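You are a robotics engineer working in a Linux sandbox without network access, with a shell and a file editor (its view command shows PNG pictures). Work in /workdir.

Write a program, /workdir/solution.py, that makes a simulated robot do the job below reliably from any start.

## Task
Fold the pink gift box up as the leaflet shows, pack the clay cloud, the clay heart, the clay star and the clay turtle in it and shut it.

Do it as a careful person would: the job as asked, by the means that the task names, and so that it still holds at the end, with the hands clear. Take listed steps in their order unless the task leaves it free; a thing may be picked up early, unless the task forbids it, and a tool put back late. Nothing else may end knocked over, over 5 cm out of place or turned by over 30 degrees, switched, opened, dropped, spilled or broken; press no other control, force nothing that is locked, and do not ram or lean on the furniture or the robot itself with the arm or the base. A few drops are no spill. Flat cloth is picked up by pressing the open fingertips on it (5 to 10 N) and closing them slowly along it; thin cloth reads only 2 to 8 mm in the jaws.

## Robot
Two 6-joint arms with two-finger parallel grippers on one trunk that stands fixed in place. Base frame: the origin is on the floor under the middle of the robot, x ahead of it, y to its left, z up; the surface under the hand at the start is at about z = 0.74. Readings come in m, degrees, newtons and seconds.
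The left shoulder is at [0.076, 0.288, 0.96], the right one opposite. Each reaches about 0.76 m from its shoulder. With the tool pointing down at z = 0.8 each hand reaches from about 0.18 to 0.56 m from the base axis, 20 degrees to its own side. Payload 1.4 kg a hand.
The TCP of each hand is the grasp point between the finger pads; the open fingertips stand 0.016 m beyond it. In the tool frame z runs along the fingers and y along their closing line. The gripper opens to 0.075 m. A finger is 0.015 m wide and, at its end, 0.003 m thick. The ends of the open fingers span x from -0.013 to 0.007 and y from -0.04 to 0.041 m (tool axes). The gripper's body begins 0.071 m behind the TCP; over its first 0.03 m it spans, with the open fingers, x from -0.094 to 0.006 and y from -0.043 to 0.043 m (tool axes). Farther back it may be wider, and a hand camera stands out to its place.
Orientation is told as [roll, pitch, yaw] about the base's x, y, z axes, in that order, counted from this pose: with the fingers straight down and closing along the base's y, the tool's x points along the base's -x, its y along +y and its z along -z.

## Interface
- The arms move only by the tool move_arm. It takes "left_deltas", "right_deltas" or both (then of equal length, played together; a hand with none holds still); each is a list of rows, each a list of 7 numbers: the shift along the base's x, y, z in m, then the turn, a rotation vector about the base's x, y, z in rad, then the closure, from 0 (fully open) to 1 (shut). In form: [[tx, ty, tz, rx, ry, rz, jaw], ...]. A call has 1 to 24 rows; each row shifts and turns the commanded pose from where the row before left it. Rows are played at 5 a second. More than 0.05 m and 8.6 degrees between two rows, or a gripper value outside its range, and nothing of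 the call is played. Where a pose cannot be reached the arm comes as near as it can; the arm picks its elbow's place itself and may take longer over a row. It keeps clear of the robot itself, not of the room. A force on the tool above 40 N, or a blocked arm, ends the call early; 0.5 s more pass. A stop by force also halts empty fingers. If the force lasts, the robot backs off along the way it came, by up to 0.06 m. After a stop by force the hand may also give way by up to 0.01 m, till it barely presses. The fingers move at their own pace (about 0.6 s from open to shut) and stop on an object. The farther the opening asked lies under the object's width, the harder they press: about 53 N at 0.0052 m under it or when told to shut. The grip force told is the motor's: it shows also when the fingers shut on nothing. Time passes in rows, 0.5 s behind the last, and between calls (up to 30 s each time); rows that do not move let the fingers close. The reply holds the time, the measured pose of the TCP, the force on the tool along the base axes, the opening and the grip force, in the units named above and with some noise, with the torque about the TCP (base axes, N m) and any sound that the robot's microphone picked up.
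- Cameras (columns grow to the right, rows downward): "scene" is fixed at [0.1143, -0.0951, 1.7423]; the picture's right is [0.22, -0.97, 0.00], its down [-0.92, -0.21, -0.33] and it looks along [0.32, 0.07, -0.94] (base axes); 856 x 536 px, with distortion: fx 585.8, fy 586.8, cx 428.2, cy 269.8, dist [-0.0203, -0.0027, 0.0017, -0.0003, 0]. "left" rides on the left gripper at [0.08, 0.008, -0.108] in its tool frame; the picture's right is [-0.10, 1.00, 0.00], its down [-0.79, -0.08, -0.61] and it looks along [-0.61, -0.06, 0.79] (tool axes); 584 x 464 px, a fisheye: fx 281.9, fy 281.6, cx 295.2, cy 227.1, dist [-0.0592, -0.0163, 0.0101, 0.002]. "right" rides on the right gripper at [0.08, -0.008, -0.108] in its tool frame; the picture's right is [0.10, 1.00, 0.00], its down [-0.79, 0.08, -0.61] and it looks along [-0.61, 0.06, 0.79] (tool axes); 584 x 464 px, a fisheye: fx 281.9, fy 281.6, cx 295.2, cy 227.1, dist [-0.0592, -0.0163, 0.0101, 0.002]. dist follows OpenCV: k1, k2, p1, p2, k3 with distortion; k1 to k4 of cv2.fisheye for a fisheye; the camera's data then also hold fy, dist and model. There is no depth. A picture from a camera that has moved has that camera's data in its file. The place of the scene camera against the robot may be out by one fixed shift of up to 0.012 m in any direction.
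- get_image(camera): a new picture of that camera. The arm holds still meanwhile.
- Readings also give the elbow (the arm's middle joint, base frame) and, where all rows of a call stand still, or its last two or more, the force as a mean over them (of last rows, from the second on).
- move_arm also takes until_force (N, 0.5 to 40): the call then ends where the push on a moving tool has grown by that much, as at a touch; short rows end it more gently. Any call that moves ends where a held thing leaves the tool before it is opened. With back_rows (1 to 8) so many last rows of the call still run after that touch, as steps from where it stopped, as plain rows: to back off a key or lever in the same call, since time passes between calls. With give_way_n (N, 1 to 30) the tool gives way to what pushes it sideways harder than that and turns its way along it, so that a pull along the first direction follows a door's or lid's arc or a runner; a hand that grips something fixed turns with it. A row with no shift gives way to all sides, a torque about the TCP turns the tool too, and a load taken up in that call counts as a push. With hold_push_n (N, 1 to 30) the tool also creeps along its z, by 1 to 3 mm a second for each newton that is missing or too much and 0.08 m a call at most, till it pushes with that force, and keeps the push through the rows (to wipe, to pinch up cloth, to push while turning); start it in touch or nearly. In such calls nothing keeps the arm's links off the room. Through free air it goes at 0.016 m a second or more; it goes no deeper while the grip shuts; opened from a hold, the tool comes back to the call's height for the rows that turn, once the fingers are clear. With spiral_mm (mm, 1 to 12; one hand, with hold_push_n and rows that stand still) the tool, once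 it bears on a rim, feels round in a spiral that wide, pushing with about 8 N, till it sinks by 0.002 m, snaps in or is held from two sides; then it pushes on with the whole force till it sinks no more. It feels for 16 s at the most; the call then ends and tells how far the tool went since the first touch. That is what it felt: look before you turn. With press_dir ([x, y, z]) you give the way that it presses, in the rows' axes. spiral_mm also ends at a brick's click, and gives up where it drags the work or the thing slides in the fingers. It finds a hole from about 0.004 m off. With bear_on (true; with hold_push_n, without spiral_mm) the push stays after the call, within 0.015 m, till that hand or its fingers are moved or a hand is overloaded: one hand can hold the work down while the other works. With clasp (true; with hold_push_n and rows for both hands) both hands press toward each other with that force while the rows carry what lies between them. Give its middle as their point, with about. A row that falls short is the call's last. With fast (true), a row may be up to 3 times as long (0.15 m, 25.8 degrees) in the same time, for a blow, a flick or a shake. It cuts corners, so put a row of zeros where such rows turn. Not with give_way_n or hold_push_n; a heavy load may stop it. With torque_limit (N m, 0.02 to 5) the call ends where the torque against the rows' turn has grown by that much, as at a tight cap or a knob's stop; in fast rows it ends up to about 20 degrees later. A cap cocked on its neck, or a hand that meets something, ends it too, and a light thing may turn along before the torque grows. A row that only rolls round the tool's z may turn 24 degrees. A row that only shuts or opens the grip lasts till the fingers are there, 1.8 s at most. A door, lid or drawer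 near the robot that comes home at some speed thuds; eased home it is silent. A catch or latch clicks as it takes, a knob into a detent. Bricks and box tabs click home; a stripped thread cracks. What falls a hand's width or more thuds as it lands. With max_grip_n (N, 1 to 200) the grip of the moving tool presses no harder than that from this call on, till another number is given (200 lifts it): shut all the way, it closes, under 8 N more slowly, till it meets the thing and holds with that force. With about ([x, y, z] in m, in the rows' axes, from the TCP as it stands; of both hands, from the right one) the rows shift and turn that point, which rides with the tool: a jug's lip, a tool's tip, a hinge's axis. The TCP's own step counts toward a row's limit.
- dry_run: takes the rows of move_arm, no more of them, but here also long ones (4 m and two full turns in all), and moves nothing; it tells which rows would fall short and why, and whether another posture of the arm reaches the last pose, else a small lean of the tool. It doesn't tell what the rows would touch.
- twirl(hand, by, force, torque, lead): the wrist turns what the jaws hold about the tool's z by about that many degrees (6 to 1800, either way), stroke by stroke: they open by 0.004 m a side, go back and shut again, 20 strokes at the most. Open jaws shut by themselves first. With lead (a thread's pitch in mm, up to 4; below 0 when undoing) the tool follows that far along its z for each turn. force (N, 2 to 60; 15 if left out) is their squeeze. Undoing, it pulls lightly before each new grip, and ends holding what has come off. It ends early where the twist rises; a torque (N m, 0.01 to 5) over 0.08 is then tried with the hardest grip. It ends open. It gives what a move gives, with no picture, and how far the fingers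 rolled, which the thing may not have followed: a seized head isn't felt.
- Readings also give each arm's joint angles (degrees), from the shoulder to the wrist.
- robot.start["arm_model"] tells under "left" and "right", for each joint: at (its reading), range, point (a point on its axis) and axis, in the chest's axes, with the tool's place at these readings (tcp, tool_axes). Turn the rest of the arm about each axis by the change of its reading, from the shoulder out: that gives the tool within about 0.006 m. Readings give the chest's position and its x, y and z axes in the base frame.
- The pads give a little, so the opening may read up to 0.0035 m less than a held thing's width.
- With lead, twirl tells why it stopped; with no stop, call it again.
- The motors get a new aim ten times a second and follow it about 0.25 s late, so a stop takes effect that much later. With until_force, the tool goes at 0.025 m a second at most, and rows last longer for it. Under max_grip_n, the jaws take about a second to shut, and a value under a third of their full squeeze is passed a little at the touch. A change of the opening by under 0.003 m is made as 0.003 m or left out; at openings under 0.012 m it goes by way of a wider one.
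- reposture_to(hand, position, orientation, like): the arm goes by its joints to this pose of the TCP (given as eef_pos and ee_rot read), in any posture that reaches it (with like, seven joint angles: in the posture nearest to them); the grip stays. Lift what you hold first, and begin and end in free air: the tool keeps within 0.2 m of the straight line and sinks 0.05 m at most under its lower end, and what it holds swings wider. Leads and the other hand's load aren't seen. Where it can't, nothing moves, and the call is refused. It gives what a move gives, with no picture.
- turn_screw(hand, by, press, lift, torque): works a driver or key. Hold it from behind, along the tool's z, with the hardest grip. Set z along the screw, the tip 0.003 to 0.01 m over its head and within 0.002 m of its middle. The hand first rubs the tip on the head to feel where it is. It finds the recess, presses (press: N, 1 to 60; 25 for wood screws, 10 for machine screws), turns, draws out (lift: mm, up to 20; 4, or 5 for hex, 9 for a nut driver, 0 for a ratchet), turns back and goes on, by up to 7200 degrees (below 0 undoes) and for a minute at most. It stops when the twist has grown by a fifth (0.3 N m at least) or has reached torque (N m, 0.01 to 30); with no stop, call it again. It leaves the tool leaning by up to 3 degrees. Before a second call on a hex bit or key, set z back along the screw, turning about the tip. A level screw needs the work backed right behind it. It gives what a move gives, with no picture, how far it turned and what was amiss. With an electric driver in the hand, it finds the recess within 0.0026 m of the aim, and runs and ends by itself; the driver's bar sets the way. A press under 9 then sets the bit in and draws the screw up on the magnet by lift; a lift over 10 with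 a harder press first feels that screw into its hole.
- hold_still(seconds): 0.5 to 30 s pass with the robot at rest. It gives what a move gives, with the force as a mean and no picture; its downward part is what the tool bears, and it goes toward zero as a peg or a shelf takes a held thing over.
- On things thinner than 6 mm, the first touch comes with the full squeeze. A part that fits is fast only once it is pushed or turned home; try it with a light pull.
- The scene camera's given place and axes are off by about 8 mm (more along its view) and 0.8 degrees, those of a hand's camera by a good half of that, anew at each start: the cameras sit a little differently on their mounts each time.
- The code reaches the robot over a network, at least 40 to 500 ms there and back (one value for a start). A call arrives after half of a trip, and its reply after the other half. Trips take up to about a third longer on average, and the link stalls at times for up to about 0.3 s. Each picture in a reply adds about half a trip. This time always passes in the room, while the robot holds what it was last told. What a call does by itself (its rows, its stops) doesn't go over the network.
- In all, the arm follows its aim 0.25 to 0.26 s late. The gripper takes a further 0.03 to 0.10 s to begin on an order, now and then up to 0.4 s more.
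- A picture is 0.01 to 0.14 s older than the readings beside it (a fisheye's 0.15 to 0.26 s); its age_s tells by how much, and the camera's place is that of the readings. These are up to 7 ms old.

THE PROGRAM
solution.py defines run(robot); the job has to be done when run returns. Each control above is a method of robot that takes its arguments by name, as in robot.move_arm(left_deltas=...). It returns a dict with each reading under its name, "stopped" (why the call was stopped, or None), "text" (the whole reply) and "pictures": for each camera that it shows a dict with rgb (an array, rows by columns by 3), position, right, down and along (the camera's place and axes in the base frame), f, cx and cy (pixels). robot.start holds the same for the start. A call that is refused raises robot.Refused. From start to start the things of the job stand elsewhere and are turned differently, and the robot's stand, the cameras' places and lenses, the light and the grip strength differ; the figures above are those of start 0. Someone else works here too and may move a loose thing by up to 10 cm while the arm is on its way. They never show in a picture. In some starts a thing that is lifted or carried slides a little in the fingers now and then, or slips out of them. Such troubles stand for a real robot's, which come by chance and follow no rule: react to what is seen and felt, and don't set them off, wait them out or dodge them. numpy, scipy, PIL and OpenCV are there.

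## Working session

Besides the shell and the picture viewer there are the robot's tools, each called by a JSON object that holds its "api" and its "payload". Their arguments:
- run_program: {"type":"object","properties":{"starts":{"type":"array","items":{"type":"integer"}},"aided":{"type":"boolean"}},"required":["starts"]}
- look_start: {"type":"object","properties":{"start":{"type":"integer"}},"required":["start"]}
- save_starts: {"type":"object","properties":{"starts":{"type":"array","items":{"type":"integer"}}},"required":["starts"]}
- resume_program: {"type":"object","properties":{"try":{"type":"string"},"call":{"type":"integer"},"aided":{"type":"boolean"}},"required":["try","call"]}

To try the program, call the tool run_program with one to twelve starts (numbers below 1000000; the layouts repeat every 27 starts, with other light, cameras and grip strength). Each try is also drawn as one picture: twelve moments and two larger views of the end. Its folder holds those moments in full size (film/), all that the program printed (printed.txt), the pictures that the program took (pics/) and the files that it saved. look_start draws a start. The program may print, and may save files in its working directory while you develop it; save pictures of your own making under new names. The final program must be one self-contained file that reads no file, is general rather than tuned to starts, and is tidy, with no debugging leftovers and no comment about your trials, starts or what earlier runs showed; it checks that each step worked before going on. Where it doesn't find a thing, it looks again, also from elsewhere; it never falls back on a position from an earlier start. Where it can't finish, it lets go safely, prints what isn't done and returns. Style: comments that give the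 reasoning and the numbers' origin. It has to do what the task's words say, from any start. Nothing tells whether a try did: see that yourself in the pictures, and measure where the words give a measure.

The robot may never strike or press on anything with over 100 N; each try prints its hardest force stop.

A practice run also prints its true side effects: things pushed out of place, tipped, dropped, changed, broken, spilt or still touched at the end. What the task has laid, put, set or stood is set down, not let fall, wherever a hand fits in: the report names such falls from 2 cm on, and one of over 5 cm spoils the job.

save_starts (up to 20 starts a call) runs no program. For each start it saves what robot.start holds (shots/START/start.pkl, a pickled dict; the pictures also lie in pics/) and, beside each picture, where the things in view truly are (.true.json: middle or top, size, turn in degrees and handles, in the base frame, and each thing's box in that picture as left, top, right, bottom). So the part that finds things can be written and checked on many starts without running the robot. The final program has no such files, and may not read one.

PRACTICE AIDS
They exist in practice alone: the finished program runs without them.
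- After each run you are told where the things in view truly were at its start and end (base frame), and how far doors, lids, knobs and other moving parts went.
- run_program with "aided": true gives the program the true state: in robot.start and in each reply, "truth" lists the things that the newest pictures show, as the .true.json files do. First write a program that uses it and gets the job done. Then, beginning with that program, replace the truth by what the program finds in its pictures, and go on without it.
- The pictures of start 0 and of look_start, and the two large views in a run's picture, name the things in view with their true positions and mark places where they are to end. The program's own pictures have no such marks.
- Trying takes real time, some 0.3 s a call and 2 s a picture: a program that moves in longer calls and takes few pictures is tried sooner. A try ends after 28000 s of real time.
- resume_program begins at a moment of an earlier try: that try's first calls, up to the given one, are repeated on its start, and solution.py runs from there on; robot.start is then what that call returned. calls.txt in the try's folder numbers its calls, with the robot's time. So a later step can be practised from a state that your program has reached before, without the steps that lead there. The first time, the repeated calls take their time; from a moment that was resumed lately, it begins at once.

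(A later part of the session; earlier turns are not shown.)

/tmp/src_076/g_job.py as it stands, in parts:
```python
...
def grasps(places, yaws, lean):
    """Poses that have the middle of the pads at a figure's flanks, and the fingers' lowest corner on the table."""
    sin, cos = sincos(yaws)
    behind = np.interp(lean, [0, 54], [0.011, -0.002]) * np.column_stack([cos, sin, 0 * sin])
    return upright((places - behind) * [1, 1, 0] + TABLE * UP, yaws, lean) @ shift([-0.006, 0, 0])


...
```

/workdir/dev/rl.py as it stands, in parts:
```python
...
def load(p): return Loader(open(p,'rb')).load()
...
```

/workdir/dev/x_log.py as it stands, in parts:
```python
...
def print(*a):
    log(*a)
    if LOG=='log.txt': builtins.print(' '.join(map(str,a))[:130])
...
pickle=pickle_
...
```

```bash
cd /workdir; grep -n "class Figure" -A62 src/d_sight.py; grep -n "def spot_figures" -A45 src/d_sight.py; grep -n "^def route" -A40 src/c_arm.py
```

```text
169:class Figure:
170-    """A clay figure as seen: its middle, the ground that it covers around that, and how unsure its place is."""
171-    radius = 0.024
172-
173-    def __init__(self, place, ground, spread):
174-        self.place, self.ground, self.spread = place, ground, spread
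175-
176-    def awkwardness(self, yaw):
177-        """For jaws that close across this yaw: it is best to take it where it is narrow and its flanks are parallel."""
178-        along, across = (self.ground @ about(UP, yaw))[:, :2].T
179-        widths = [np.ptp(across[np.abs(along - middle) < 0.004]) if (np.abs(along - middle) < 0.004).any() else 0
180-                  for middle in (-0.005, 0.005)]
181-        return (max(widths) + abs(widths[0] - widths[1])) / 0.1
182-
183-
184-class Fit(collections.namedtuple("Fit", "right wrong state covariance")):
185-    """A state of the filter, and how many points of the card's edges the pictures bear out and belie."""
186-
187-    @property
188-    def score(self):
189-        return self.right - 2 * self.wrong
190-
191-    @property
192-    def good(self):
193-        return self.wrong <= 0.14 * self.right + 2
194-
195-    @property
196-    def fair(self):
197-        """Panels seen edge-on belie some points even at their true place."""
198-        return self.wrong <= 0.33 * self.right + 4
199-
200-
201-class Sight(Rig):
202-    def __init__(self, robot):
203-        super().__init__(robot)
204-        self.state, self.covariance = np.zeros(len(SPREAD)), np.diag(SPREAD ** 2)
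205-        self.card = None
206-        self.figures = {}
207-        self.missing = set(FIGURES)  # not yet seen, or gone from where they were
208-        self.taken = set()  # names of the figures that are in a hand or packed, and not looked for
209-        self.leaflet = None
210-        self.room = [-np.inf, 0.45]  # y of the walls; one may stand at the left, where the arm's foot needs this much
211-        self.table = -np.inf, np.inf  # y of its edges
212-        self.holder = None  # how a hand holds the card by a wall, if one does
213-
214-    @property
215-    def locked(self):
216-        """Whether the inner wall's tabs have gone into the floor."""
217-        return "click" in self.heard
218-
219-    @staticmethod
220-    def card_of(state, flat=False):
221-        height, *tilt = state[TILT] * (not flat)
222-        frame = pose(turn([*tilt, 0]) @ about(UP, np.degrees(state[2])), [*state[:2], TABLE + height])
223-        return Card(frame, dict(zip(FOLDS, np.degrees(state[CREASES]))))
224-
225-    def camera(self, picture, state=None):
226-        """The camera's true pose, and how it moves with each of its errors."""
227-        errors = (self.state if state is None else state)[picture.errors]
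228-        if picture.arm:
229-            chain = picture.arm.chain
230-            tool, points, axes = chain.forward(picture.joints + errors[:6] + errors[6:12])
231-            moves = [twists(axes, np.array([chain.foot, *points, points[3]]))] * 2
423:    def spot_figures(self, picture):
424-        """Notes the figures that this picture shows better than they were known, or elsewhere; gives their names."""
425-        camera, seen = self.camera(picture)[0], []
426-        for name, mask in picture.colours.items():
427-            parts = ndimage.label(ndimage.binary_closing(mask, iterations=2))[0]
428-            sizes = np.bincount(parts.ravel())
429-            for part in np.argsort(-sizes[1:])[:4] + 1 if name not in self.taken else ():
430-                blob = parts == part
431-                pixels = np.argwhere(blob)[:, ::-1]
432-                (place,), (far,), (ray,) = self.on_table(picture, [pixels.mean(0)])
433-                # From above a figure covers some 10 square cm, from the side 5.
434-                area = len(pixels) * (far / picture.focal[0]) ** 2
435-                if len(pixels) < 14 or not 2e-4 < area < 25e-4 or not (0.1 < place[0] < 0.9 and abs(place[1]) < 0.7):
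436-                    continue
437-                # The lid's outside bears a print.
438-                if self.card.ranges(camera[:3, 3], place[None], ["lid"])[0] < 0.9:
439-                    continue
440-                ring = ndimage.binary_dilation(blob, iterations=4) & ~ndimage.binary_dilation(blob)
441-                at_border = blob[[0, -1]].any() or blob[:, [0, -1]].any()
442-                hidden = picture.dark[ring].mean() > 0.08 or area < 4.5e-4 or at_border
443-                spread = 0.001 + 0.012 * far / ray[2] ** 2 + 0.012 * hidden
444-                known = self.figures.get(name)
445-                if not known or spread < 1.3 * known.spread or norm(place - known.place) > 2 * (spread + known.spread):
446-                    self.figures[name] = Figure(place, self.on_table(picture, pixels)[0] - place, spread)
447-                seen.append(name)
448-                self.missing.discard(name)
449-                break
450-        return seen
451-
452-    def find_leaflet(self, pictures):
453-        """Triangulates its print, and gives those points. It stands like a tent, 0.4 m wide; it counts as a block."""
454-        sift, features, points = cv2.SIFT_create(contrastThreshold=0.02), [], [np.zeros((0, 3))]
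455-        for picture in pictures:
456-            mask = ~ndimage.binary_dilation(ndimage.binary_opening(picture.unknown, iterations=3), iterations=5)
457-            spots, marks = sift.detectAndCompute(cv2.cvtColor(picture.rgb, cv2.COLOR_RGB2GRAY), mask.astype("uint8"))
458-            if len(spots) > 10:
459-                camera = self.camera(picture)[0]
460-                features.append((camera[:3, 3], picture.rays([spot.pt for spot in spots]) @ camera[:3, :3].T, marks))
461-        for (a, rays, marks), (b, others, more) in itertools.combinations(features, 2):
462-            # Only rays that lie in one plane with both cameras can meet.
463-            unlike = cdist(marks, more) + 1e4 * (np.abs(unit(np.cross(b - a, rays)) @ others.T) > 0.02)
464-            first, second = np.sort(unlike, 1)[:, :2].T
465-            matched = (first < 0.7 * second) & (first < 230)
466-            rays, others = rays[matched], others[unlike.argmin(1)[matched]]
467-            normals = np.cross(rays, others)
468-            far = dot(np.cross(b - a, others), normals) / (dot(normals, normals) + 1e-12)
148:def route(arm, end, clearance, margin=0.02):
149-    """Joint waypoints to the end; near its ends a route may be as tight as they are."""
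150-    chain, start = arm.chain, arm.goal + arm.offsets
151-    ends = [(joints, clearance(joints)) for joints in (start, end)]
152-    levers = np.array([0.45, 0.45, 0.4, 0.25, 0.2, 0.12])  # m of the hand's way for each rad
153-
154-    def length(*path):
155-        return norm(np.diff(path, axis=0) * levers).sum()
156-
157-    def free(a, b):
158-        count = int(length(a, b) / 0.012) + 1
159-        for share in sorted(np.arange(1, count + 1) / count, key=lambda share: abs(share - 0.5)):
160-            joints = a + share * (b - a)
161-            if clearance(joints) < min(margin, *(tight - 0.002 + 0.15 * length(joints, q) for q, tight in ends)):
162-                return False
163-        return True
164-
165-    def exits(joints):
166-        """The pose itself, and places straight back from it or above it that can be had freely."""
167-        tool = chain.forward(joints)[0]
168-        found = [[joints]]
169-        for way in (UP, -tool[:3, 2]):
170-            path = [joints]
171-            for distance in (0.02, 0.05, 0.09, 0.14):
172-                farther, spare = arm.solve(shift(way * distance) @ tool)
173-                if spare < 3 or not free(path[-1], farther):
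174-                    break
175-                path = path + [farther]
176-                found.append(path)
177-        return found
178-
179-    outs, ins = exits(start), [path[::-1] for path in exits(end)]
180-    for out, back in sorted(itertools.product(outs, ins), key=lambda pair: length(*pair[0], *pair[1])):
181-        if free(out[-1], back[0]):
182-            return out + back
183-    # Else trees grow from both ends till they meet.
184-    chance = np.random.default_rng(0)
185-    for attempt in range(500):
186-        out, back = outs[chance.integers(len(outs))], ins[chance.integers(len(ins))]
187-        via = out[-1] + chance.random() * (back[0] - out[-1]) + chance.normal(size=6) * (0.03 + attempt / 6000) / levers
188-        if (via < chain.low).any() or (via > chain.high).any() or arm.spare(chain.forward(via)[0]) < 5 \
```

```bash
cd /workdir; cat > /tmp/q.py <<'E'
import pickle
rows=pickle.load(open('/tmp/grasps.pkl','rb'))
R=sorted([r for r in rows if r[0]=='heart'],key=lambda r:r[4])
for r in R: print(r[1][:3],r[1][9:],r[3][0],'rel',r[4],'l',r[5],'x%.0f'%r[7][0],'op',r[9],'' if r[-1]=='ok' else r[-1][:2],end=' | ')
E
python3 /tmp/q.py; echo; awk '/STEP .* packing the heart/{f=1} f' runs/076_start112/log.txt | cut -c1-200 | head -60
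```

```text
076 129 l rel 17 l 13 x-4 op 35.1  | 067 80 l rel 19 l 13 x-35 op 35.5  | 076 135 l rel 28 l 1 x-15 op 34.0  | 076 138 l rel 28 l 0 x-10 op 34.3  | 067 74 l rel 29 l 0 x-10 op 34.0  | 067 80 l rel 33 l 0 x-16 op 33.9  | 070 111 l rel 34 l 0 x-6 op 33.7  | 067 77 l rel 35 l 0 x-6 op 33.8  | 074 12 l rel 36 l 1 x-15 op 33.9  | 074 17 l rel 37 l 0 x-18 op 33.5  | 067 70 l rel 40 l 0 x-4 op 35.0  | 070 97 l rel 40 l 0 x-6 op 35.0  | 067 63 l rel 41 l 0 x-21 op 34.4  | 070 84 l rel 42 l 0 x-4 op 35.4  | 067 76 l rel 43 l 1 x-7 op 36.0  | 076 135 l rel 43 l 1 x-0 op 34.3  | 070 101 l rel 44 l 0 x-10 op 34.0  | 076 156 l rel 45 l 13 x-1 op 22.9  | 076 183 l rel 45 l 6 x-2 op 31.8  | 076 139 r rel 50 l 0 x1 op 34.4  | 067 63 l rel 57 l 0 x-16 op 37.3  | 069 90 l rel 57 l 0 x-16 op 37.4  | 074 21 l rel 80 l 1 x-19 op 37.5  | 076 183 l rel 83 l 13 x5 op 0.0 T0 | 067 59 l rel 85 l 14 x-10 op 36.2  | 069 86 l rel 85 l 13 x-10 op 36.0  | 074 17 l rel 85 l 0 x-13 op 36.9  | 076 140 l rel 85 l 7 x-9 op 36.4  | 067 59 l rel 86 l 0 x-3 op 36.7  | 069 86 l rel 86 l 0 x-4 op 36.8  | 076 140 l rel 86 l 0 x-4 op 36.8  | 070 84 l rel 87 l 0 x-5 op 36.6  | 069 105 l rel 88 l 1 x-0 op 36.5  | 069 105 l rel 89 l 0 x-5 op 36.5  | 076 138 l rel 89 l 0 x-5 op 36.4  | 076 138 r rel 90 l 2 x-8 op 36.7  | 073 12 l rel 91 l 0 x4 op 36.4  | 076 143 l rel 94 l 0 x-7 op 37.1  | 069 84 l rel 95 l 0 x-4 op 37.2  | 070 111 r rel 95 l 0 x-6 op 37.0  | 073 21 l rel 97 l 0 x2 op 37.4  | 074 21 l rel 97 l 0 x2 op 37.4  | 076 183 l rel 97 l 1 x0 op 37.5  | 069 84 r rel 98 l 3 x-7 op 37.3  | 070 100 l rel 98 l 0 x-22 op 36.5  | 076 154 l rel 98 l 0 x-23 op 36.2  | 076 129 l rel 99 l 13 x2 op 0.0 T0 | 070 84 r rel 100 l 0 x-8 op 37.5  | 076 156 l rel 102 l 13 x1 op 0.0 T0 | 076 112 l rel 108 l 7 x-10 op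 2.7 T0 | 076 112 r rel 111 l 7 x8 op 40.5  | 069 102 l rel 112 l 0 x7 op 38.0  | 070 102 l rel 112 l 0 x6 op 38.0  | 076 129 l rel 112 l 0 x6 op 37.8  | 070 102 l rel 114 l 7 x3 op 38.0  | 076 156 l rel 116 l 1 x5 op 37.8  | 076 112 r rel 120 l 0 x6 op 38.1 T2 | 073 17 l rel 126 l 0 x-9 op 37.1  | 067 65 l rel 127 l 1 x5 op 33.9  | 074 12 l rel 128 l 0 x-9 op 36.7  | 076 112 l rel 132 l 7 x-11 op 0.0 T0 | 076 112 l rel 134 l 1 x7 op 35.1  | 069 99 l rel 140 l 1 x-12 op 34.2  | 067 67 l rel 142 l 0 x-11 op 33.6  | 067 67 l rel 142 l 14 x-5 op 33.7  | 069 98 l rel 142 l 1 x-2 op 34.7  | 069 98 l rel 142 l 1 x2 op 34.7  | 069 99 l rel 142 l 0 x-26 op 33.6  | 070 111 l rel 142 l 0 x-4 op 34.8  | 070 92 l rel 142 l 0 x-0 op 33.5  | 070 98 l rel 142 l 0 x-3 op 34.7  | 070 98 l rel 142 l 1 x-1 op 34.0  | 073 17 l rel 142 l 1 x-1 op 34.4  | 067 73 l rel 143 l 1 x-12 op 34.1  | 070 106 l rel 143 l 1 x-5 op 34.2  | 069 106 l rel 144 l 1 x-6 op 33.6  | 076 112 l rel 144 l 7 x-10 op 0.0 T0 | 069 123 l rel 145 l 0 x-7 op 34.0  | 069 123 l rel 145 l 14 x-4 op 33.9  | 069 96 l rel 145 l 1 x-6 op 34.0  | 069 96 l rel 145 l 1 x-5 op 33.8  | 070 96 l rel 145 l 1 x-7 op 34.0  | 069 106 l rel 146 l 1 x-12 op 33.9  | 070 106 l rel 146 l 1 x-12 op 33.9  | 067 74 l rel 149 l 0 x-8 op 34.0  | 070 101 l rel 149 l 1 x-8 op 34.0  | 073 2 l rel 150 l 0 x3 op 33.7  | 074 2 l rel 150 l 0 x3 op 34.0  | 074 12 l rel 151 l 0 x-1 op 33.9  | 067 77 l rel 155 l 14 x-1 op 33.6  | 070 94 l rel 155 l 1 x5 op 34.6  | 070 94 l rel 157 l 1 x-7 op 35.2  | 069 90 l rel 160 l 0 x-18 op 35.2  | 076 150 l rel 160 l 0 x-7 op 35.9  | 067 58 l rel 164 l 14 x-5 op 34.7  | 069 85 l rel 164 l 0 x-10 op 34.0  | 070 85 l rel 164 l 0 x-7 op 34.7  | 076 112 l rel 164 l 0 x-7 op 34.8 T1 | 076 139 l rel 164 l 0 x-9 op 34.6 T1 |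 076 166 l rel 164 l 0 x-9 op 34.5  | 074 2 l rel 171 l 0 x-21 op 37.0  | 
STEP 670 t=1380 packing the heart
   look 674 l ok 129/1 [8 8 1] 
   grasp 679 heart left rel 164 lean 0 tilt 0 at [-7.1 -7.7  6.2] tipz -0.7 op 34.8 g 13
      then 34.8 g 14
   !! 683 {'stopped': 'stopped in row 17 (left hand): the held thing left the tool; the commanded pose is now the measured one'}
Trouble in packing the heart: stopped in row 17 (left hand): the held thing left the tool; the commanded pose is now the measured one
   at 683 [('<lambda>', 2703), ('pack', 2581), ('carry', 2510), ('travel', 1541), ('move', 577), ('play', 607)]
   rebase 684 left [1. 1. 8.] [-0.6 -0.4  0.2]
   look 688 s ok 191/0 [10  7  1] 
   look 696 rls ok 528/12 [10  7  1] 
  state [  0.407  -0.057 -96.547] front=90 rim=90 inner=90 back=30 flap=73 ls=90 lfe=90 lbe=85 lw=93 rs=90 rfe=90 rbe=85 rw=91
  figs heart [ 427 -120][8 7] star [431 -23][ 7 11] turtle [372 -26][10  4] cloud [370 -87][9 7]
STEP 696 t=1441 packing the heart
   look 699 r ok 99/3 [9 7 1] 
   grasp 703 heart right rel 120 lean 0 tilt 0 at [6.  1.3 5.7] tipz 1.7 op 38.1 g 11
      then 37.5 g 8
      then 0.0 g 36
Trouble in packing the heart: the heart is not in the right hand
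   at 705 [('<lambda>', 2703), ('pack', 2581), ('carry', 2511), ('check', 2855), ('check_figure', 2529)]
   look 712 s ok 185/0 x4 [10  8  0] 
   look 720 rls ok 535/10 x2 [10  7  1] 
  state [  0.412  -0.045 -97.14 ] front=90 rim=90 inner=90 back=3 flap=74 ls=90 lfe=90 lbe=75 lw=93 rs=90 rfe=90 rbe=85 rw=90
  figs heart [ 436 -116][10  7] star [439 -14][ 7 10] turtle [380 -14][11  4] cloud [375 -75][9 7]
STEP 720 t=1486 packing the heart
   look 723 r ok 121/1 [10  8  1] 
   grasp 727 heart right rel 111 lean 7 tilt 0 at [8.1 0.2 5.1] tipz 2.2 op 40.5 g 13
      then 40.5 g 11
      then 40.8 g 12
   look 734 r BAD 15/30 x5 [ 78  73 -91] lbe=65+10
  state [  0.412  -0.044 -96.981] front=90 rim=90 inner=90 flap=74 ls=90 lfe=90 lbe=74 lw=93 rs=90 rfe=90 rbe=85 rw=90
  figs heart [426 -85][14  8] star [316 -85][11  3] turtle [ 315 -144][14  8] cloud [ 374 -147][9 6]
STEP 734 t=1518 packing the cloud
   plan  right [  0.33   0.1  -26.98] score 0.58 None 0.3s
   look 737 r BAD 57/38 x5 [ 78  73 -91] lbe=65+10
Trouble in packing the cloud: the card does not look as it should
   at 737 [('<lambda>', 2703), ('pack', 2568), ('bring', 1641), ('slide', 1649), ('take', 1614), ('hover', 1582), ('look', 1054)]
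   look 741 s ok 180/5 x5 [11  6  1] lbe=65+10
   look 749 rls ok 576/11 [11  6  1] lbe=65+10
  state [ 0.345 -0.111 -4.798] front=90 rim=90 inner=90 flap=74 ls=90 lfe=90 lbe=74 lw=93 rs=90 rfe=90 rbe=86 rw=91
  figs heart [426 -83][14 10] star [313 -82][8 6] turtle [ 312 -145][11  7] cloud [ 375 -147][10  6]
STEP 749 t=1549 packing the heart
   plan  right [ 0.3   0.11 95.2 ] score 0.40 None 0.4s
   look 752 l ok 133/4 [9 6 1] lbe=65+9
   look 762 l ok 122/0 [4 7 1] lbe=68+6
   look 765 l ok 127/1 [5 8 1] lbe=68+6
   !! 766 {'left hand out of reach, approached as far as the arm can': "row 2 (row 2: the arm would meet the robot's body; short by 0.009 m and 0.0 degrees)"}
   !! 767 {'left hand out of reach, approached as far as the arm can': "row 1 (row 1: the arm would meet the robot's body; short by 0.006 m and 1.0 degrees)"}
   !! 768 {'left hand out of reach, approached as far as the arm can': "row 1 (row 1: the arm would meet the robot's body; short by 0.005 m and 1.0 degrees)"}
   !! 769 {'left hand out of reach, approached as far as the arm can': "row 1 (row 1: the arm would meet the robot's body; short by 0.004 m and 1.0 degrees)"}
   !! 770 {'left hand out of reach, approached as far as the arm can': "row 1 (row 1: the arm would meet the robot's body; short by 0.003 m and 0.0 degrees)"}
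   grasp 772 heart left rel 108 lean 7 tilt 1 at [-9.5  9.8 42.1] tipz 36.8 op 2.7 g 12
Trouble in packing the heart: the heart is not in the left hand
   at 772 [('<lambda>', 2703), ('pack', 2581), ('carry', 2506), ('check', 2855), ('check_figure', 2529)]
   rebase 776 left [10. -3. 39.] [-0.4 -1.3 -0.3]
   rebase 779 left [ 5. -1. 12.] [ 1.3  0.7 -0.8]
   look 780 s ok 183/6 [6 6 1] lbe=64+10
   look 788 rls ok 499/16 [5 6 1] lbe=64+10
  state [  0.337   0.091 104.85 ] front=90 rim=90 inner=90 back=4 flap=74 ls=90 lfe=90 lbe=74 lw=93 rs=90 rfe=90 rbe=85 rw=91
  figs heart [282 152][3 8] star [318  55][7 6] turtle [368  76][3 6] cloud [350 138][5 5]
STEP 788 t=1623 packing the heart
```

```bash
cd /workdir; sed -n 183,323p src/c_arm.py
```

```text
    # Else trees grow from both ends till they meet.
    chance = np.random.default_rng(0)
    for attempt in range(500):
        out, back = outs[chance.integers(len(outs))], ins[chance.integers(len(ins))]
        via = out[-1] + chance.random() * (back[0] - out[-1]) + chance.normal(size=6) * (0.03 + attempt / 6000) / levers
        if (via < chain.low).any() or (via > chain.high).any() or arm.spare(chain.forward(via)[0]) < 5 \
                or clearance(via) < margin:
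            continue
        out, back = min(outs, key=lambda path: length(path[-1], via)), min(ins, key=lambda path: length(via, path[0]))
        there, onward = free(out[-1], via), free(via, back[0])
        outs += [out + [via]] * there
        ins += [[via] + back] * onward
        if there and onward:
            path, shorter = out + [via] + back, [start]
            while len(path) > 1:
                path = path[next((n for n in range(len(path) - 1, 1, -1) if free(path[0], path[n])), 1):]
                shorter.append(path[0])
            return shorter
    if margin > 0.006:
        return route(arm, end, clearance, margin / 2)
    raise Trouble(f"no free way for the {arm.name} arm")


class Rig:
    """Both arms, moved by aims in the true base frame."""

    def __init__(self, robot):
        self.robot = robot
        self.left, self.right = self.arms = Arm("left", robot.start), Arm("right", robot.start)
        self.heard = ""

    def other(self, arm):
        return self.right if arm is self.left else self.left

    def move(self, paths, step=0.012, rest=0, **options):
        """Takes each arm through its aims, in step with the other; step is the way per row in m."""
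        paths = {arm: aims if isinstance(aims, list) else [aims] for arm, aims in paths.items()}
        for arm, aims in paths.items():
            if arm.spare(np.array([aim.tool for aim in aims])).min() < -3:
                raise Trouble(f"the {arm.name} hand cannot reach that far")
        rows = {arm: [] for arm in paths}
        for number in range(max(map(len, paths.values()))):
            legs = {arm: (arm.aim, aims[min(number, len(aims) - 1)]) for arm, aims in paths.items()}
            count = 1 + int(max(max(norm(gap(a.tool, b.tool) * [1, 1, 1, 0.15, 0.15, 0.15]) / step,
                                    norm(b.force - a.force) / 8) for a, b in legs.values()))
            for share in np.arange(1, count + 1) / count:
                self.add_rows(rows, {arm: arm.command_for(a.toward(b, share)) for arm, (a, b) in legs.items()})
        for _ in range(rest):
            self.add_rows(rows, {arm: arm.command for arm in paths})
        self.play(rows, options)

    @staticmethod
    def add_rows(rows, commands):
        """Rows are kept as pairs of the pose that they start from and their seven numbers."""
        deltas = {arm: gap(arm.command, command) for arm, command in commands.items()}
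        # A row may be 0.05 m and 0.15 rad long.
        count = 1 + int(max(max(norm(d[:3]) / 0.049, norm(d[3:]) / 0.148) for d in deltas.values()))
        for arm, delta in deltas.items():
            row = [*map(float, delta / count), float(np.clip(1 - arm.wanted_opening / OPEN, 0, 1))]
            rows[arm] += [(between(arm.command, commands[arm], n / count), row) for n in range(count)]
            arm.command = commands[arm]

    def play(self, rows, options):
        total = len(next(iter(rows.values())))
        size = -(-total // -(-total // 24))
        for first in range(0, total, size):
            deltas = {arm.name + "_deltas": [row for _, row in rows[arm][first:first + size]] for arm in rows}
            try:
                reply = self.robot.move_arm(**deltas, **options)
                why, played = reply["stopped"] or self.shortfall(reply, rows), first + size
            except self.robot.Refused as refusal:
                reply, why, played = self.robot.hold_still(seconds=0.5), str(refusal), first
            self.note(reply)
            if why:
                for arm in self.arms:
                    if reply["stopped"]:
                        arm.restart(arm.reading)
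                    elif arm in rows:
                        arm.restart(rows[arm][played][0] if played < total else arm.command)
                raise Trouble(why)

    @staticmethod
    def shortfall(reply, arms):
        """Tells of rows that fell short by much. The soft arm bears a small shortfall, which is made up in free air."""
        for arm in arms:
            for key, text in reply.items():
                if key.startswith(arm.name + " hand out of reach"):
                    arm.doubts = [1, 1 / 2, 1 / 3]
                    if max(map(float, re.findall(r"short by ([\d.]+) m", text)), default=1) > 0.015:
                        return key
        return None

    def note(self, reply):
        self.heard += reply.get("heard") or ""
        for arm in self.arms:
            arm.note(reply)

    def wait(self, seconds):
        self.note(self.robot.hold_still(seconds=seconds))

    def settle(self, arm, within=0.0015):
        """In free air: brings the fingertips nearer to their aim than friction left them."""
        for _ in range(3):
            if norm(apply(arm.tool, TIP) - apply(arm.aim.tool, TIP)) < within:
                return
            miss = np.clip(arm.goal - arm.joints, -0.02, 0.02)
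            way = np.where(np.abs(miss) > np.radians(0.15), np.sign(miss), arm.way)
            # A joint that turns back gets only part of what friction may take, so that it does not overshoot.
            arm.way, arm.trim = way, np.clip(arm.trim + miss - 0.5 * LAG * (way - arm.way), -0.03, 0.03)
            self.move({arm: arm.aim}, rest=1)

    def jaws(self, arm, opening, **options):
        arm.wanted_opening = opening
        self.move({arm: arm.aim}, rest=3, **options)

    def loosely(self, arm, aims, **options):
        """A move in which card slides or snaps. The robot stops at that as at a lost load or a knock; then go on."""
        other = self.other(arm)
        paths, hold = {arm: aims}, other.aim
        patience = 8
        while True:
            try:
                return self.move(paths, **options)
            except Trouble as trouble:
                patience -= 1 if "left the tool" in str(trouble) else 3 if "40 N" in str(trouble) else patience
                if patience <= 0:
                    raise
                paths = {arm: aims[-1] if isinstance(aims, list) else aims, other: hold}

    def steer(self, arm, aim, force, most=15.0):
        """Takes a fingertip to its aim against a load, by pushing harder while it lags; gives the force it took."""
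        for _ in range(3):
            self.loosely(arm, aim.pushing(force), step=0.008)
            place = apply(aim.tool, aim.point)
            miss = place - apply(arm.tool, aim.point)
            if norm(miss) < 0.002:
                break
            levers = arm.chain.jacobian(arm.joints + arm.offsets, place)
            force = force + 0.7 * np.linalg.solve(levers.T / GAINS @ levers, miss)
            force *= min(1, most / norm(force))
        return force
```

```bash
cd /workdir; awk '/STEP .* first side/{f=1} /STEP .* packing/{f=0} f' runs/076_start112/log.txt | grep -v "peek.*steer\|squeeze" | cut -c1-210 | head -120
```

```text
STEP 99 t=189 raising the first side
   plan left side left [ 0.39 -0.06 -0.27] score -0.26 (None, 0.0) 4.4s
   plan right side right [ 0.41 -0.1  -0.27] score 0.44 (None, 0.04) 8.3s
   plan  left [  0.31   0.08 -10.27] score 1.35 (None, np.float64(-0.35)) 3.4s
   look 106 l ok 146/1 [5 5 2] 
   look 109 r ok 96/0 [5 6 2] 
   look 117 s ok 206/0 [9 7 1] 
   look 125 rls ok 583/0 [9 7 1] 
  state [ 0.392 -0.057 -6.76 ] 
  figs heart [330 419][-1 -1] star [383 378][-3  3] turtle [260 379][-3  4] cloud [350 314][-2  6]
STEP 125 t=250 raising the first side
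   plan left side left [ 0.37 -0.06 -6.76] score -0.03 (None, 0.04) 8.9s
   plan right side right [ 0.39 -0.1  13.24] score 0.62 (None, 0.08) 16.6s
   plan  left [ 0.39 -0.06 -6.76] score 1.62 (None, np.float64(-0.54)) 3.3s
   look 131 l ok 127/0 [8 7 1] 
   look 134 r ok 109/1 [9 7 1] 
   look 141 s ok 201/0 [10  7  1] 
   look 149 rls ok 577/0 [10  7  1] 
  state [ 0.393 -0.088  5.121] 
  figs heart [329 418][-2 -2] star [383 378][-3  3] turtle [260 379][-3  4] cloud [350 314][-2  6]
STEP 149 t=302 raising the first side
   plan left side left [ 0.37 -0.05 -4.88] score -0.05 (None, 0.04) 9.3s
   plan right side right [ 0.39 -0.09  5.12] score 0.75 (None, 0.04) 8.9s
   look 154 r ok 121/1 [10  7  1] 
   look 157 l ok 139/1 [10  6  1] 
   plan  right [ 0.39 -0.09 -4.96] score 0.94 None 0.0s
  state [ 0.393 -0.089 -4.958] ls=24 rs=90 rfe=-10 rbe=-10
STEP 185 t=407 raising the left side
   plan left side left [ 0.41 -0.13  5.04] score 0.92 ('right side', 0) 1.7s
   look 192 l BAD 51/54 x5 [12 46  4] tilt 49 rs=152-62 rfe=-51+41 rbe=-51+41 back=17-17
Trouble in raising the left side: the card does not look as it should
   at 192 [('<lambda>', 2684), ('side', 2055), ('scoop', 2046), ('pinch_first', 1981), ('hover', 1582), ('look', 1054)]
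   look 205 s ok 212/3 x11 [11  7  1] rbe=-29+18
   look 213 rls ok 567/48 x11 [11  7  1] rfe=-29+17 rbe=-29+17
  state [ 0.414 -0.132  3.325] back=4 ls=22 rs=91 rfe=-12 rbe=-12
STEP 213 t=458 raising the left side
   plan left side left [ 0.41 -0.13  3.33] score 0.68 ('right side', 0.15) 4.0s
   look 217 r ok 128/14 [11  7  1] rbe=-29+17 rfe=-29+17
   look 224 l ok 113/11 [10  6  1] rbe=-29+17 rfe=-29+17
   plan  left [  0.41  -0.09 -16.8 ] score 0.39 None 0.0s
  state [  0.414  -0.092 -16.799] back=5 ls=90 lfe=-10 lbe=-10 rs=91 rfe=-12 rbe=-12
STEP 238 t=516 folding 4 ears
   plan left front ear left [ 0.41 -0.09 13.2 ] score 0.31 ('right side', 0.15) 8.2s
   plan left back ear left [ 0.37 -0.11 13.2 ] score 0.44 ('right side', 0.15) 15.5s
   plan right front ear left [   0.39   -0.09 -126.8 ] score 0.54 ('left side', 0.15) 17.0s
   plan right back ear right [  0.41  -0.07 -36.8 ] score 0.59 ('left side', 0.15) 8.5s
   look 249 l ok 117/15 [7 9 1] rfe=-29+17 rbe=-29+17
   look 255 r ok 115/12 [10  8  1] rbe=-29+17
   look 268 r ok 196/12 [12  6  1] 
  state [  0.417  -0.074 -36.941] ls=87 lfe=-8 lbe=-9 rs=89 rfe=-13 rbe=87
STEP 268 t=578 folding 3 ears
   plan left front ear left [ 0.42 -0.09 13.06] score 0.58 ('right side', 0.15) 8.2s
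   plan left back ear left [ 0.38 -0.11 13.06] score 0.53 ('right side', 0.15) 14.0s
   plan right front ear left [   0.4    -0.09 -126.94] score 0.57 ('left side', 0.15) 11.1s
   look 278 r ok 128/7 [10  8  1] rfe=-29+17
   look 286 l ok 88/11 [6 6 2] rfe=-29+16
   look 296 l ok 159/8 [9 8 1] rfe=-29+15
  state [ 0.416 -0.09  13.906] ls=85 lfe=83 lbe=-9 rs=90 rfe=-14 rbe=86
STEP 296 t=644 folding 2 ears
   plan left back ear left [ 0.38 -0.11 13.91] score 0.59 ('right side', 0.15) 10.6s
   plan right front ear right [  0.44  -0.03 -26.09] score 0.54 ('left side', 0.15) 8.6s
   look 306 r ok 133/16 [12  7  2] rfe=-29+15
   look 312 l ok 128/0 [12  7  2] rfe=-29+15
   look 325 l ok 199/27 [11  6  2] lbe=84+6 rfe=-29+14
  state [ 0.381 -0.107 11.719] ls=85 lfe=82 lbe=90 rs=89 rfe=-15 rbe=86
STEP 325 t=706 folding 1 ears
   plan right front ear right [  0.42  -0.05 -28.28] score 0.56 ('left side', 0.15) 9.8s
   look 333 l ok 140/1 [9 8 1] lbe=84+5
   look 341 r ok 99/0 x2 [9 8 1] lbe=84+5
   look 352 r ok 175/3 [10  6  2] 
  state [  0.42   -0.048 -28.107] ls=86 lfe=83 lbe=86 rs=87 rfe=84 rbe=86
STEP 352 t=765 raising the front
   plan front left [   0.34   -0.03 -118.11] score -0.09 ('left side', 0.15) 7.4s
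   look 360 l ok 160/1 [9 7 1] 
   look 371 r ok 115/1 [9 3 2] 
   look 377 l ok 91/0 [7 4 2] 
   look 388 l ok 140/4 [9 8 2] 
  state [   0.351   -0.027 -118.179] front=37 ls=85 lfe=81 lbe=86 rs=88 rfe=83 rbe=86
STEP 388 t=840 rolling the front over
   plan  left [  0.39  -0.07 -88.18] score 0.35 (None, 0.08) 47.2s
   peek 392 leave [16  7  1] tilt 0 front=39 lbe=84 lfe=82 ls=86 rbe=86 rfe=83 rs=86
   look 398 r ok 116/0 [9 6 1] 
   look 402 l ok 143/3 [11  6  1] 
MID 446
   !! 459 {'heard': 'click, click'}
   peek 470 off [10  7  1] tilt 0 front=90 inner=90 lbe=84 lfe=90 ls=89 rbe=86 rfe=90 rs=90 rim=89
   peek 472 off [10  7  1] tilt 0 front=89 inner=90 lbe=84 lfe=90 ls=89 rbe=86 rfe=90 rs=90 rim=89
   look 477 r ok 140/0 [12  5  1] 
  state [  0.387  -0.069 -87.796] front=90 rim=90 inner=90 ls=90 lfe=90 lbe=84 rs=90 rfe=90 rbe=85
STEP 477 t=950 raising the back
   plan flap right [  0.41  -0.01 -57.8 ] score 0.73 ('front', 0.15) 3.2s
   look 482 l ok 159/3 [12  7  1] 
   look 489 r ok 70/0 [8 2 2] 
   look 501 r ok 17/0 [8 1 2] 
  state [  0.405  -0.014 -57.373] front=90 rim=90 inner=90 back=34 ls=90 lfe=90 lbe=83 rs=90 rfe=90 rbe=85
STEP 501 t=1004 bending the left wing
   plan left wing right [   0.43   -0.03 -127.37] score 0.54 ('front', 0) 12.5s
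   look 508 r ok 131/3 [10  4  1] 
   look 519 r ok 161/2 [11  6  1] lw=92-9
  state [   0.434   -0.031 -127.027] front=90 rim=90 inner=90 back=34 ls=90 lfe=90 lbe=83 lw=83 rs=90 rfe=90 rbe=85
STEP 519 t=1050 bending the left wing
   plan left wing right [   0.43   -0.03 -127.03] score 0.70 ('front', 0) 18.0s
   look 524 r ok 187/5 [10  6  1] lw=92-10
   look 534 r ok 181/6 [10  4  1] 
  state [   0.433   -0.032 -127.647] front=90 rim=90 inner=90 back=35 ls=90 lfe=90 lbe=83 lw=93 rs=90 rfe=90 rbe=85
STEP 534 t=1084 bending the right wing
   plan right wing left [  0.43  -0.07 132.35] score 0.37 ('front', 0.15) 11.0s
   look 542 l ok 106/1 [10  6  1] 
   look 553 r ok 169/0 [12  8  2] 
   look 559 l ok 115/6 [ 9 11  1] 
   look 570 l ok 181/3 [10 11  1] 
  state [  0.439  -0.072 133.195] front=90 rim=90 inner=90 back=33 ls=90 lfe=90 lbe=84 lw=92 rs=90 rfe=90 rbe=85 rw=95
STEP 570 t=1161 bending the flap
   plan flap right [  0.44  -0.07 -96.81] score 0.58 ('front', 0.15) 14.9s
   look 578 r ok 150/6 [13 10  2] 
   look 589 l ok 146/9 [10  8  1] 
   look 596 r ok 75/4 [9 7 1] 
   look 607 r ok 161/0 [11  7  1] 
  state [  0.441  -0.074 -96.891] front=90 rim=90 inner=90 back=31 flap=73 ls=90 lfe=90 lbe=85 lw=91 rs=90 rfe=90 rbe=85 rw=93
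  figs heart [331 424][0 4] star [381 381][-5  6] turtle [260 379][-3  4] cloud [348 317][-4  9]
```

```bash
cd /workdir; sed -n 1,147p src/c_arm.py
```

```text
# ---------------------------------------------------------------------------
# The arms
# ---------------------------------------------------------------------------
OPEN = 0.075
TIP = np.array([0.0, 0.0, 0.016])  # between the fingers' ends, in tool axes
GAINS = np.array([80, 80, 80, 10, 10, 10.0])  # N m per rad by which a joint yields
LAG = np.radians([0.3, 0.55, 0.55, 0.4, 0.42, 0.38])  # how far friction keeps a joint behind
STAND = (0.18, 0.93)  # the plate that the arms stand on ends at this x and lies under this z
# The parts of a hand that stick out most, as balls: camera, the body's corners, motor, wrist, fingertips.
BULK = np.array([(0.085, 0, -0.112, 0.022), *[(x, y, -0.086, 0.016) for x in (-0.08, -0.008) for y in (-0.028, 0.028)],
                 (-0.044, 0, -0.14, 0.034), (-0.044, 0, -0.185, 0.042), (0, 0, -0.02, 0.01)])


def hand_balls(opening, tool=np.eye(4)):
    """The gripper as balls (x, y, z, radius)."""
    balls = []
    for depth in (0.001, 0.012, 0.026, 0.042, 0.06, 0.076):
        # A finger is a pyramid: its back slants by 45 degrees, its outer face by 16.
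        radius = 0.0015 + 0.145 * depth
        for x in np.linspace(0.006 - radius, radius - 0.009 - depth, 2 + int(depth / 0.018)):
            balls += [(x, s * (opening / 2 + radius), TIP[2] - depth, radius) for s in (1, -1)]
    balls += [(x, y, -0.086, 0.016) for x in (-0.08, -0.056, -0.032, -0.008) for y in (-0.028, 0, 0.028)]
    balls += [(-0.044, 0, z, 0.034) for z in (-0.115, -0.14, -0.166)]  # the motor
    balls += [(x, 0, -0.115, 0.01) for x in (0, 0.02, 0.04, 0.06)] + [BULK[0]]  # the camera on its stalk
    return moved(np.array(balls), tool)


def moved(balls, frame):
    return np.column_stack([apply(frame, balls[:, :3]), balls[:, 3]])


def apart(balls, others):
    return (cdist(balls[:, :3], others[:, :3]) - balls[:, 3:] - others[:, 3]).min(initial=1)


def from_stand(points):
    return np.maximum(points[..., 0] - STAND[0], points[..., 2] - STAND[1])


def backed(tool, distance):
    return tool @ shift([0, 0, -distance])


class Aim:
    """A pose of the tool, the force that a point of it is to put on the world there, and the jaws' opening."""

    def __init__(self, tool, force=(0, 0, 0), point=TIP, opening=None):
        self.tool, self.force, self.point = tool, np.array(force, float), np.array(point, float)
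        self.opening = opening

    def toward(self, other, share):
        opening = None if other.opening is None else self.opening + share * (other.opening - self.opening)
        return Aim(between(self.tool, other.tool, share), self.force + share * (other.force - self.force),
                   other.point, opening)

    def within(self, frame):
        """This aim, which was given in the axes of a frame."""
        return Aim(frame @ self.tool, frame[..., :3, :3] @ self.force, self.point, self.opening)

    def pushing(self, force):
        return Aim(self.tool, force, self.point, self.opening)


class Arm:
    def __init__(self, name, start):
        self.name = name
        self.side = 1 if name == "left" else -1
        self.chain = Chain(start["arm_model"][name], np.array(start["chest position"]))
        self.offsets = np.zeros(6)  # true joints minus read joints
        self.trim = np.zeros(6)  # what the command needs besides, as learnt from the readings
        self.note(start)
        self.mount = inverse(self.reading) @ View(start["pictures"][name]).frame
        self.wanted_opening = OPEN
        self.restart(self.reading)
        self.doubts = []

    def note(self, reply):
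        angles = Rotation.from_euler("xyz", reply[self.name + "_ee_rot"], degrees=True)
        self.reading = pose(angles.as_matrix() @ TOOL_DOWN, reply[self.name + "_eef_pos"])
        self.joints = self.chain.solve(self.reading)[0]
        self.opening, self.grip = reply[self.name + "_opening"], reply[self.name + "_gripper_force"]

    def restart(self, command):
        """After a stop, the next rows count from about this pose."""
        self.command = command
        self.goal = self.loaded = self.joints
        self.way = np.zeros(6)
        self.force, self.point = np.zeros(3), TIP
        self.doubts = [1, 1, 1 / 2, 1 / 3]

    def rebase(self):
        """In free air the tool is where it was sent. That shows it if the robot has cut rows short unnoticed."""
        miss = gap(self.chain.forward(self.goal)[0], self.reading)
        if norm(miss * [1, 1, 1, 0.2, 0.2, 0.2]) > 0.011:
            self.doubts = [1, 1 / 2, 1 / 3]
        if self.doubts:
            miss *= self.doubts.pop(0)
            self.command = pose(turn(miss[3:]) @ self.command[:3, :3], self.command[:3, 3] + miss[:3])

    @property
    def tool(self):
        return self.chain.forward(self.joints + self.offsets)[0]

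    @property
    def aim(self):
        return Aim(self.chain.forward(self.goal + self.offsets)[0], self.force, self.point, self.wanted_opening)

    def solve(self, tool):
        """True joints for a pose, and the degrees to spare; the robot limits the joints as it reads them."""
        joints, spare = self.chain.solve(tool)
        read = joints - self.offsets
        room = np.minimum(np.minimum(joints, read) - self.chain.low, self.chain.high - np.maximum(joints, read))
        return joints, np.minimum(spare, np.degrees(room.min(-1)))

    def spare(self, tool):
        return self.solve(tool)[1]

    def bearing(self, aim):
        """The joints to ask for: beyond the aim by what they yield under its force."""
        joints = self.chain.solve(aim.tool)[0]
        torques = dot(self.chain.jacobian(joints, apply(aim.tool, aim.point)), aim.force[..., None, :])
        return joints - self.offsets + torques / GAINS

    def command_for(self, aim):
        """The pose to ask for next. It is ahead by what the joints' friction takes."""
        self.goal, self.force, self.point = self.chain.solve(aim.tool)[0] - self.offsets, aim.force, aim.point
        if aim.opening is not None:
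            self.wanted_opening = aim.opening
        loaded = self.bearing(aim)
        self.way = np.clip(self.way + (loaded - self.loaded) / np.radians(0.25), -1, 1)
        self.loaded = loaded
        return self.chain.forward(np.clip(loaded + self.trim + LAG * self.way, self.chain.low, self.chain.high))[0]

    def balls(self, joints=None, hand=None):
        """The whole arm as balls, at these true joints or where it was sent."""
        tool, (shoulder, elbow, wrist, centre), axes = self.chain.forward(
            self.goal + self.offsets if joints is None else joints)
        links = np.vstack([np.linspace(shoulder, elbow, 5)[2:], np.linspace(elbow, wrist, 6)[1:],
                           (wrist + centre) / 2])
        # The motor of the fifth joint sticks out along its axis, to 0.1 m from the wrist's centre.
        motor = np.array([[0, 0.048], [0, 0.071], [0.25, 0.071]]) @ [wrist - centre, -axes[4]] + centre
        return np.vstack([moved(hand_balls(self.wanted_opening) if hand is None else hand, tool),
                          np.column_stack([links, np.full(len(links), 0.042)]), np.column_stack([motor, [0.034] * 3])])
```

```bash
cd /workdir; cat src/b_card.py | sed -n 1,149p; sed -n 468,527p src/d_sight.py
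```

```text
# ---------------------------------------------------------------------------
# The card. Its own axes: origin on the table under the middle of the box's
# floor, x toward the lid, y to the left, z up. The cut is given in mm, as
# measured on rectified pictures of the flat blank.
# ---------------------------------------------------------------------------
TABLE = 0.74
CARD = 0.0028  # thickness


def mirrored(half):
    return half + [(x, -y) for x, y in half[::-1]]


def cut():
    """Each panel: parent, the middle of its crease, the way it lies from there, outline."""
    panels = {
        "floor": (None, (0, 0), (1, 0), mirrored([(81.5, 76.5), (-81.5, 76.5)])),
        "front": ("floor", (-81.5, 0), (-1, 0), mirrored([(-81.5, 77.7), (-132.5, 77.7)])),
        "rim": ("front", (-132.5, 0), (-1, 0), mirrored([(-132.5, 73.5), (-139.5, 73.5)])),
        "inner": ("rim", (-139.5, 0), (-1, 0), mirrored(
            [(-139.5, 73.5), (-187.8, 70.5), (-187.8, 59), (-190.6, 57.5), (-190.6, 25.5), (-187.8, 24)])),
        "back": ("floor", (81.5, 0), (1, 0), mirrored([(132.5, 77.7), (81.5, 77.7)])),
        "lid": ("back", (132.5, 0), (1, 0), mirrored([(286, 73), (132.5, 73)])),
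        "flap": ("lid", (286, 0), (1, 0), mirrored([(329.5, 56), (286, 67)])),
    }
    for name, s in (("left", 1), ("right", -1)):
        def side(outline):
            return [(x, s * y) for x, y in outline][::s]
        panels[name + " side"] = ("floor", (0, s * 76.5), (0, s), side(
            [(79, 76.5), (79, 127.8), (-79, 127.8), (-79, 76.5)]))
        panels[name + " front ear"] = (name + " side", (-78, s * 102.5), (-1, 0), side(
            [(-79, 79), (-79, 126), (-118, 126), (-137.5, 116), (-137.5, 79)]))
        panels[name + " back ear"] = (name + " side", (78, s * 102.5), (1, 0), side(
            [(136.5, 80), (136.5, 116), (117, 126), (79, 126), (79, 80)]))
        panels[name + " wing"] = ("lid", (209, s * 71.8), (0, s), side(
            [(278.8, 73), (263.7, 115.2), (187, 115), (172, 109), (158, 100), (145, 88), (139, 73)]))
    return panels


class Panel:
    def __init__(self, parent, crease, outward, outline):
        self.parent = parent
        self.crease = np.array([crease[0] / 1000, crease[1] / 1000, CARD / 2])
        self.outward = np.array([*outward, 0.0])
        self.axis = np.cross(self.outward, UP)  # a positive angle folds the panel up
        # Crease axes: x outward, y along the crease, z to the box's inside.
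        self.axes = pose(np.column_stack([self.outward, -self.axis, UP]), self.crease)
        self.outline = np.array(outline) / 1000  # anticlockwise
        # The convex hull as eight half planes (normal, offset); some come twice.
        hull = cv2.convexHull(self.outline.astype("float32"))[:, 0].astype(float)
        normals = unit((np.roll(hull, -1, 0) - hull)[:, ::-1] * [1, -1])
        self.bounds = np.resize(np.column_stack([normals, dot(normals, hull)]), (8, 3))
        rim = np.vstack([np.linspace(a, b, 1 + int(norm(b - a) / 0.03), endpoint=False)
                         for a, b in zip(hull, np.roll(hull, -1, 0))])
        self.rim = np.column_stack([rim, np.zeros(len(rim))])

    def holds(self, points):
        """Which of these points of the flat blank lie on this panel."""
        x, y = points[..., 0, None], points[..., 1, None]
        (ax, ay), (bx, by) = self.outline.T, np.roll(self.outline, -1, 0).T
        crossed = ((ay > y) != (by > y)) & (x < ax + (y - ay) * (bx - ax) / (by - ay + 1e-12))
        return crossed.sum(-1) % 2 == 1


PANELS = {name: Panel(*data) for name, data in cut().items()}
NAMES = list(PANELS)
FOLDS = NAMES[1:]
BOUNDS = np.array([panel.bounds.T for panel in PANELS.values()])


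def outlines():
    """Points along the cut edges and creases: panel number, place, outward normal, and whether it is a cut edge."""
    found = []
    for number, panel in enumerate(PANELS.values()):
        for a, b in zip(panel.outline, np.roll(panel.outline, -1, 0)):
            count, normal = round(norm(b - a) / 0.007), unit([b[1] - a[1], a[0] - b[0]])
            for point in np.linspace(a, b, 2 * count + 1)[1::2]:
                is_cut = not any(other.holds(point + 0.0008 * normal) for other in PANELS.values())
                if is_cut or panel.parent and PANELS[panel.parent].holds(point + 0.0008 * normal):
                    found.append((number, [*point, 0], [*normal, 0], is_cut))
    return map(np.array, zip(*found))


EDGE_PANEL, EDGE_POINT, EDGE_NORMAL, EDGE_CUT = outlines()


def place_at(x, y, heading):
    return pose(about(UP, heading), np.stack(np.broadcast_arrays(x, y, TABLE), -1))


def flat_place(frame):
    return np.array([*frame[:2, 3], np.degrees(np.arctan2(frame[1, 0], frame[0, 0]))])


def kept(deepest):
    """The angle at which a crease rests after it was held for some seconds at this angle.

    Measured: it is elastic for 13 degrees, and springs back by half a degree more for each degree it keeps.
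    """
    return max(0.0, (deepest - 13) / 1.52)


class Card:
    """The floor's pose and every crease's angle in degrees."""

    def __init__(self, frame, angles=None):
        self.frame = frame
        self.angles = dict.fromkeys(FOLDS, 0.0) | (angles or {})
        self.frames = {"floor": frame}  # for each panel, from the flat blank to where it now is
        for name in FOLDS:
            panel = PANELS[name]
            self.frames[name] = self.frames[panel.parent] @ hinge(panel.crease, panel.axis, self.angles[name])
        self.onto = np.array(list(self.frames.values()))
        self.into = inverse(self.onto)

    def bent(self, angles):
        return Card(self.frame, self.angles | angles)

    def at(self, frame):
        return Card(frame, self.angles)

    def toward(self, other, share):
        return Card(between(self.frame, other.frame, share),
                    {name: angle + share * (other.angles[name] - angle) for name, angle in self.angles.items()})

    def axes(self, name):
        """The crease axes of a panel as they have turned with it."""
        return self.frames[name] @ PANELS[name].axes

    def rims(self):
        return np.vstack([apply(self.frames[name], panel.rim) for name, panel in PANELS.items()])

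    def clearance(self, balls, ignore=()):
        """How far these balls (x, y, z, radius) are from the card."""
        heeded = [name not in ignore for name in NAMES]
        local = apply(self.into[heeded], balls[:, :3])
        beside = (local[..., :2] @ BOUNDS[heeded, :2] - BOUNDS[heeded, 2:]).max(-1, initial=0)
        over = np.maximum(np.abs(local[..., 2] - CARD / 2) - CARD / 2, 0)
        return (np.hypot(beside, over) - balls[:, 3]).min(initial=1)

    def ranges(self, eye, points, names=NAMES):
        """For the rays from the eye to these points: at what share of the way they first meet the card."""
        start, ends = apply(self.into, eye)[:, None], apply(self.into, points)
        shares = (CARD / 2 - start[..., 2]) / (ends[..., 2] - start[..., 2] + 1e-12)
        met = start[..., :2] + shares[..., None] * (ends - start)[..., :2]
        inside = (met @ BOUNDS[:, :2] - BOUNDS[:, 2:]).max(-1) < 0.001
        return np.where(inside & (shares > 0), shares, np.inf)[[name in names for name in NAMES]].min(0)
            far = dot(np.cross(b - a, others), normals) / (dot(normals, normals) + 1e-12)
            points.append((a + far[:, None] * rays)[(far > 0.1) & (norm(normals) > 0.15)])
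        points = np.vstack(points)
        points = points[((points > [0.36, -0.8, TABLE + 0.02]) & (points < [1.15, 0.8, TABLE + 0.3])).all(1)]
        chance, best = np.random.default_rng(0), np.zeros((0, 3))
        for _ in range(400 * (len(points) > 20)):
            a, b, c = points[chance.choice(len(points), 3, replace=False)]
            normal = unit(np.cross(b - a, c - a) + 1e-12)
            near = points[(np.abs((points - a) @ normal) < 0.012) & (norm(points - a) < 0.45)]
            if abs(normal[2]) < 0.6 and len(near) > len(best):
                best = near
        best = best[(cdist(best, best) < 0.05).sum(1) > 3]
        if len(best) < 20:
            return best[:0]
        normal = np.linalg.svd(best - best.mean(0), full_matrices=False)[2][2]
        normal *= -np.sign(normal[2])  # the board leans back
        axes = np.array([unit(normal[:2]), unit(normal[1::-1] * [-1, 1])])
        foot = (best.mean(0) @ normal - TABLE * normal[2]) / norm(normal[:2])
        along = best[:, :2] @ axes[1]
        offsets = along - along[:, None]
        fitting = (offsets >= 0) & (offsets < 0.43)
        printed = fitting[fitting.sum(1).argmax()]
        low, high = along[printed].min(), along[printed].max()
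        rim = max(0.015, 0.4 - (high - low))
        # What the print lacks of that width may be at either end, but not where a figure stands beside it.
        depths, beside = axes @ np.reshape([figure.place[:2] for figure in self.figures.values()], (-1, 2)).T
        beside, middle = beside[(depths > foot) & (depths < foot + 0.2)], (low + high) / 2
        first = max([low - rim, *beside[beside < middle - 0.1] + 0.055])
        last = min([high + rim, *beside[beside > middle + 0.1] - 0.055])
        self.leaflet = axes, np.array([[foot - 0.005, first], [foot + 0.2, last]])
        return best[printed]

    def find_edge(self, pictures, known):
        """The y of the table's right edge, which lies past a known one. Only there do all pictures darken alike."""
        lines, votes = known - np.arange(-0.02, 0.3, 0.004), 0
        grid = np.stack(np.broadcast_arrays(np.linspace(0.3, 0.7, 21)[:, None], lines, TABLE), -1)
        for picture in pictures:
            local = apply(inverse(self.camera(picture)[0]), grid)
            pixels = picture.project(local)
            plain = (sample(picture.unknown | picture.pink, pixels, 1) < 0.1) & (local[..., 2] > 0.25 * norm(local))
            light = np.where(plain, np.log(sample(picture.bright, pixels, 0) + 4), np.nan)
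            votes += np.nan_to_num(np.clip(light[:, :-3] - light[:, 3:], -0.2, 0.2)).sum(0)
        # A picture that shows the whole edge gives 4 votes.
        return lines[votes.argmax() + 1 if votes.max() > 5 else -1]

    def from_edge(self, points):
        """How far these points are from falling off the table, at the least."""
        return np.minimum(points[..., 1] - self.table[0], self.table[1] - points[..., 1]).min(-1, initial=1)

    def from_room(self, points):
        """How far these points are from the wall and from the leaflet, which is 0.29 m high at most and leans back."""
        back = 0.2 * (points[..., 2] - TABLE)
        if self.leaflet is None:
            beside = 0.52 + back - points[..., 0]  # till it is found, keep to the near half of the table
        else:
            axes, (low, high) = self.leaflet
            local = points[..., :2] @ axes.T - back[..., None] * [1, 0]
            beside = norm(np.maximum(np.maximum(low - local, local - high), 0))
        return np.min([np.maximum(beside, points[..., 2] - TABLE - 0.29),
                       points[..., 1] - self.room[0], self.room[1] - points[..., 1]], 0)
```

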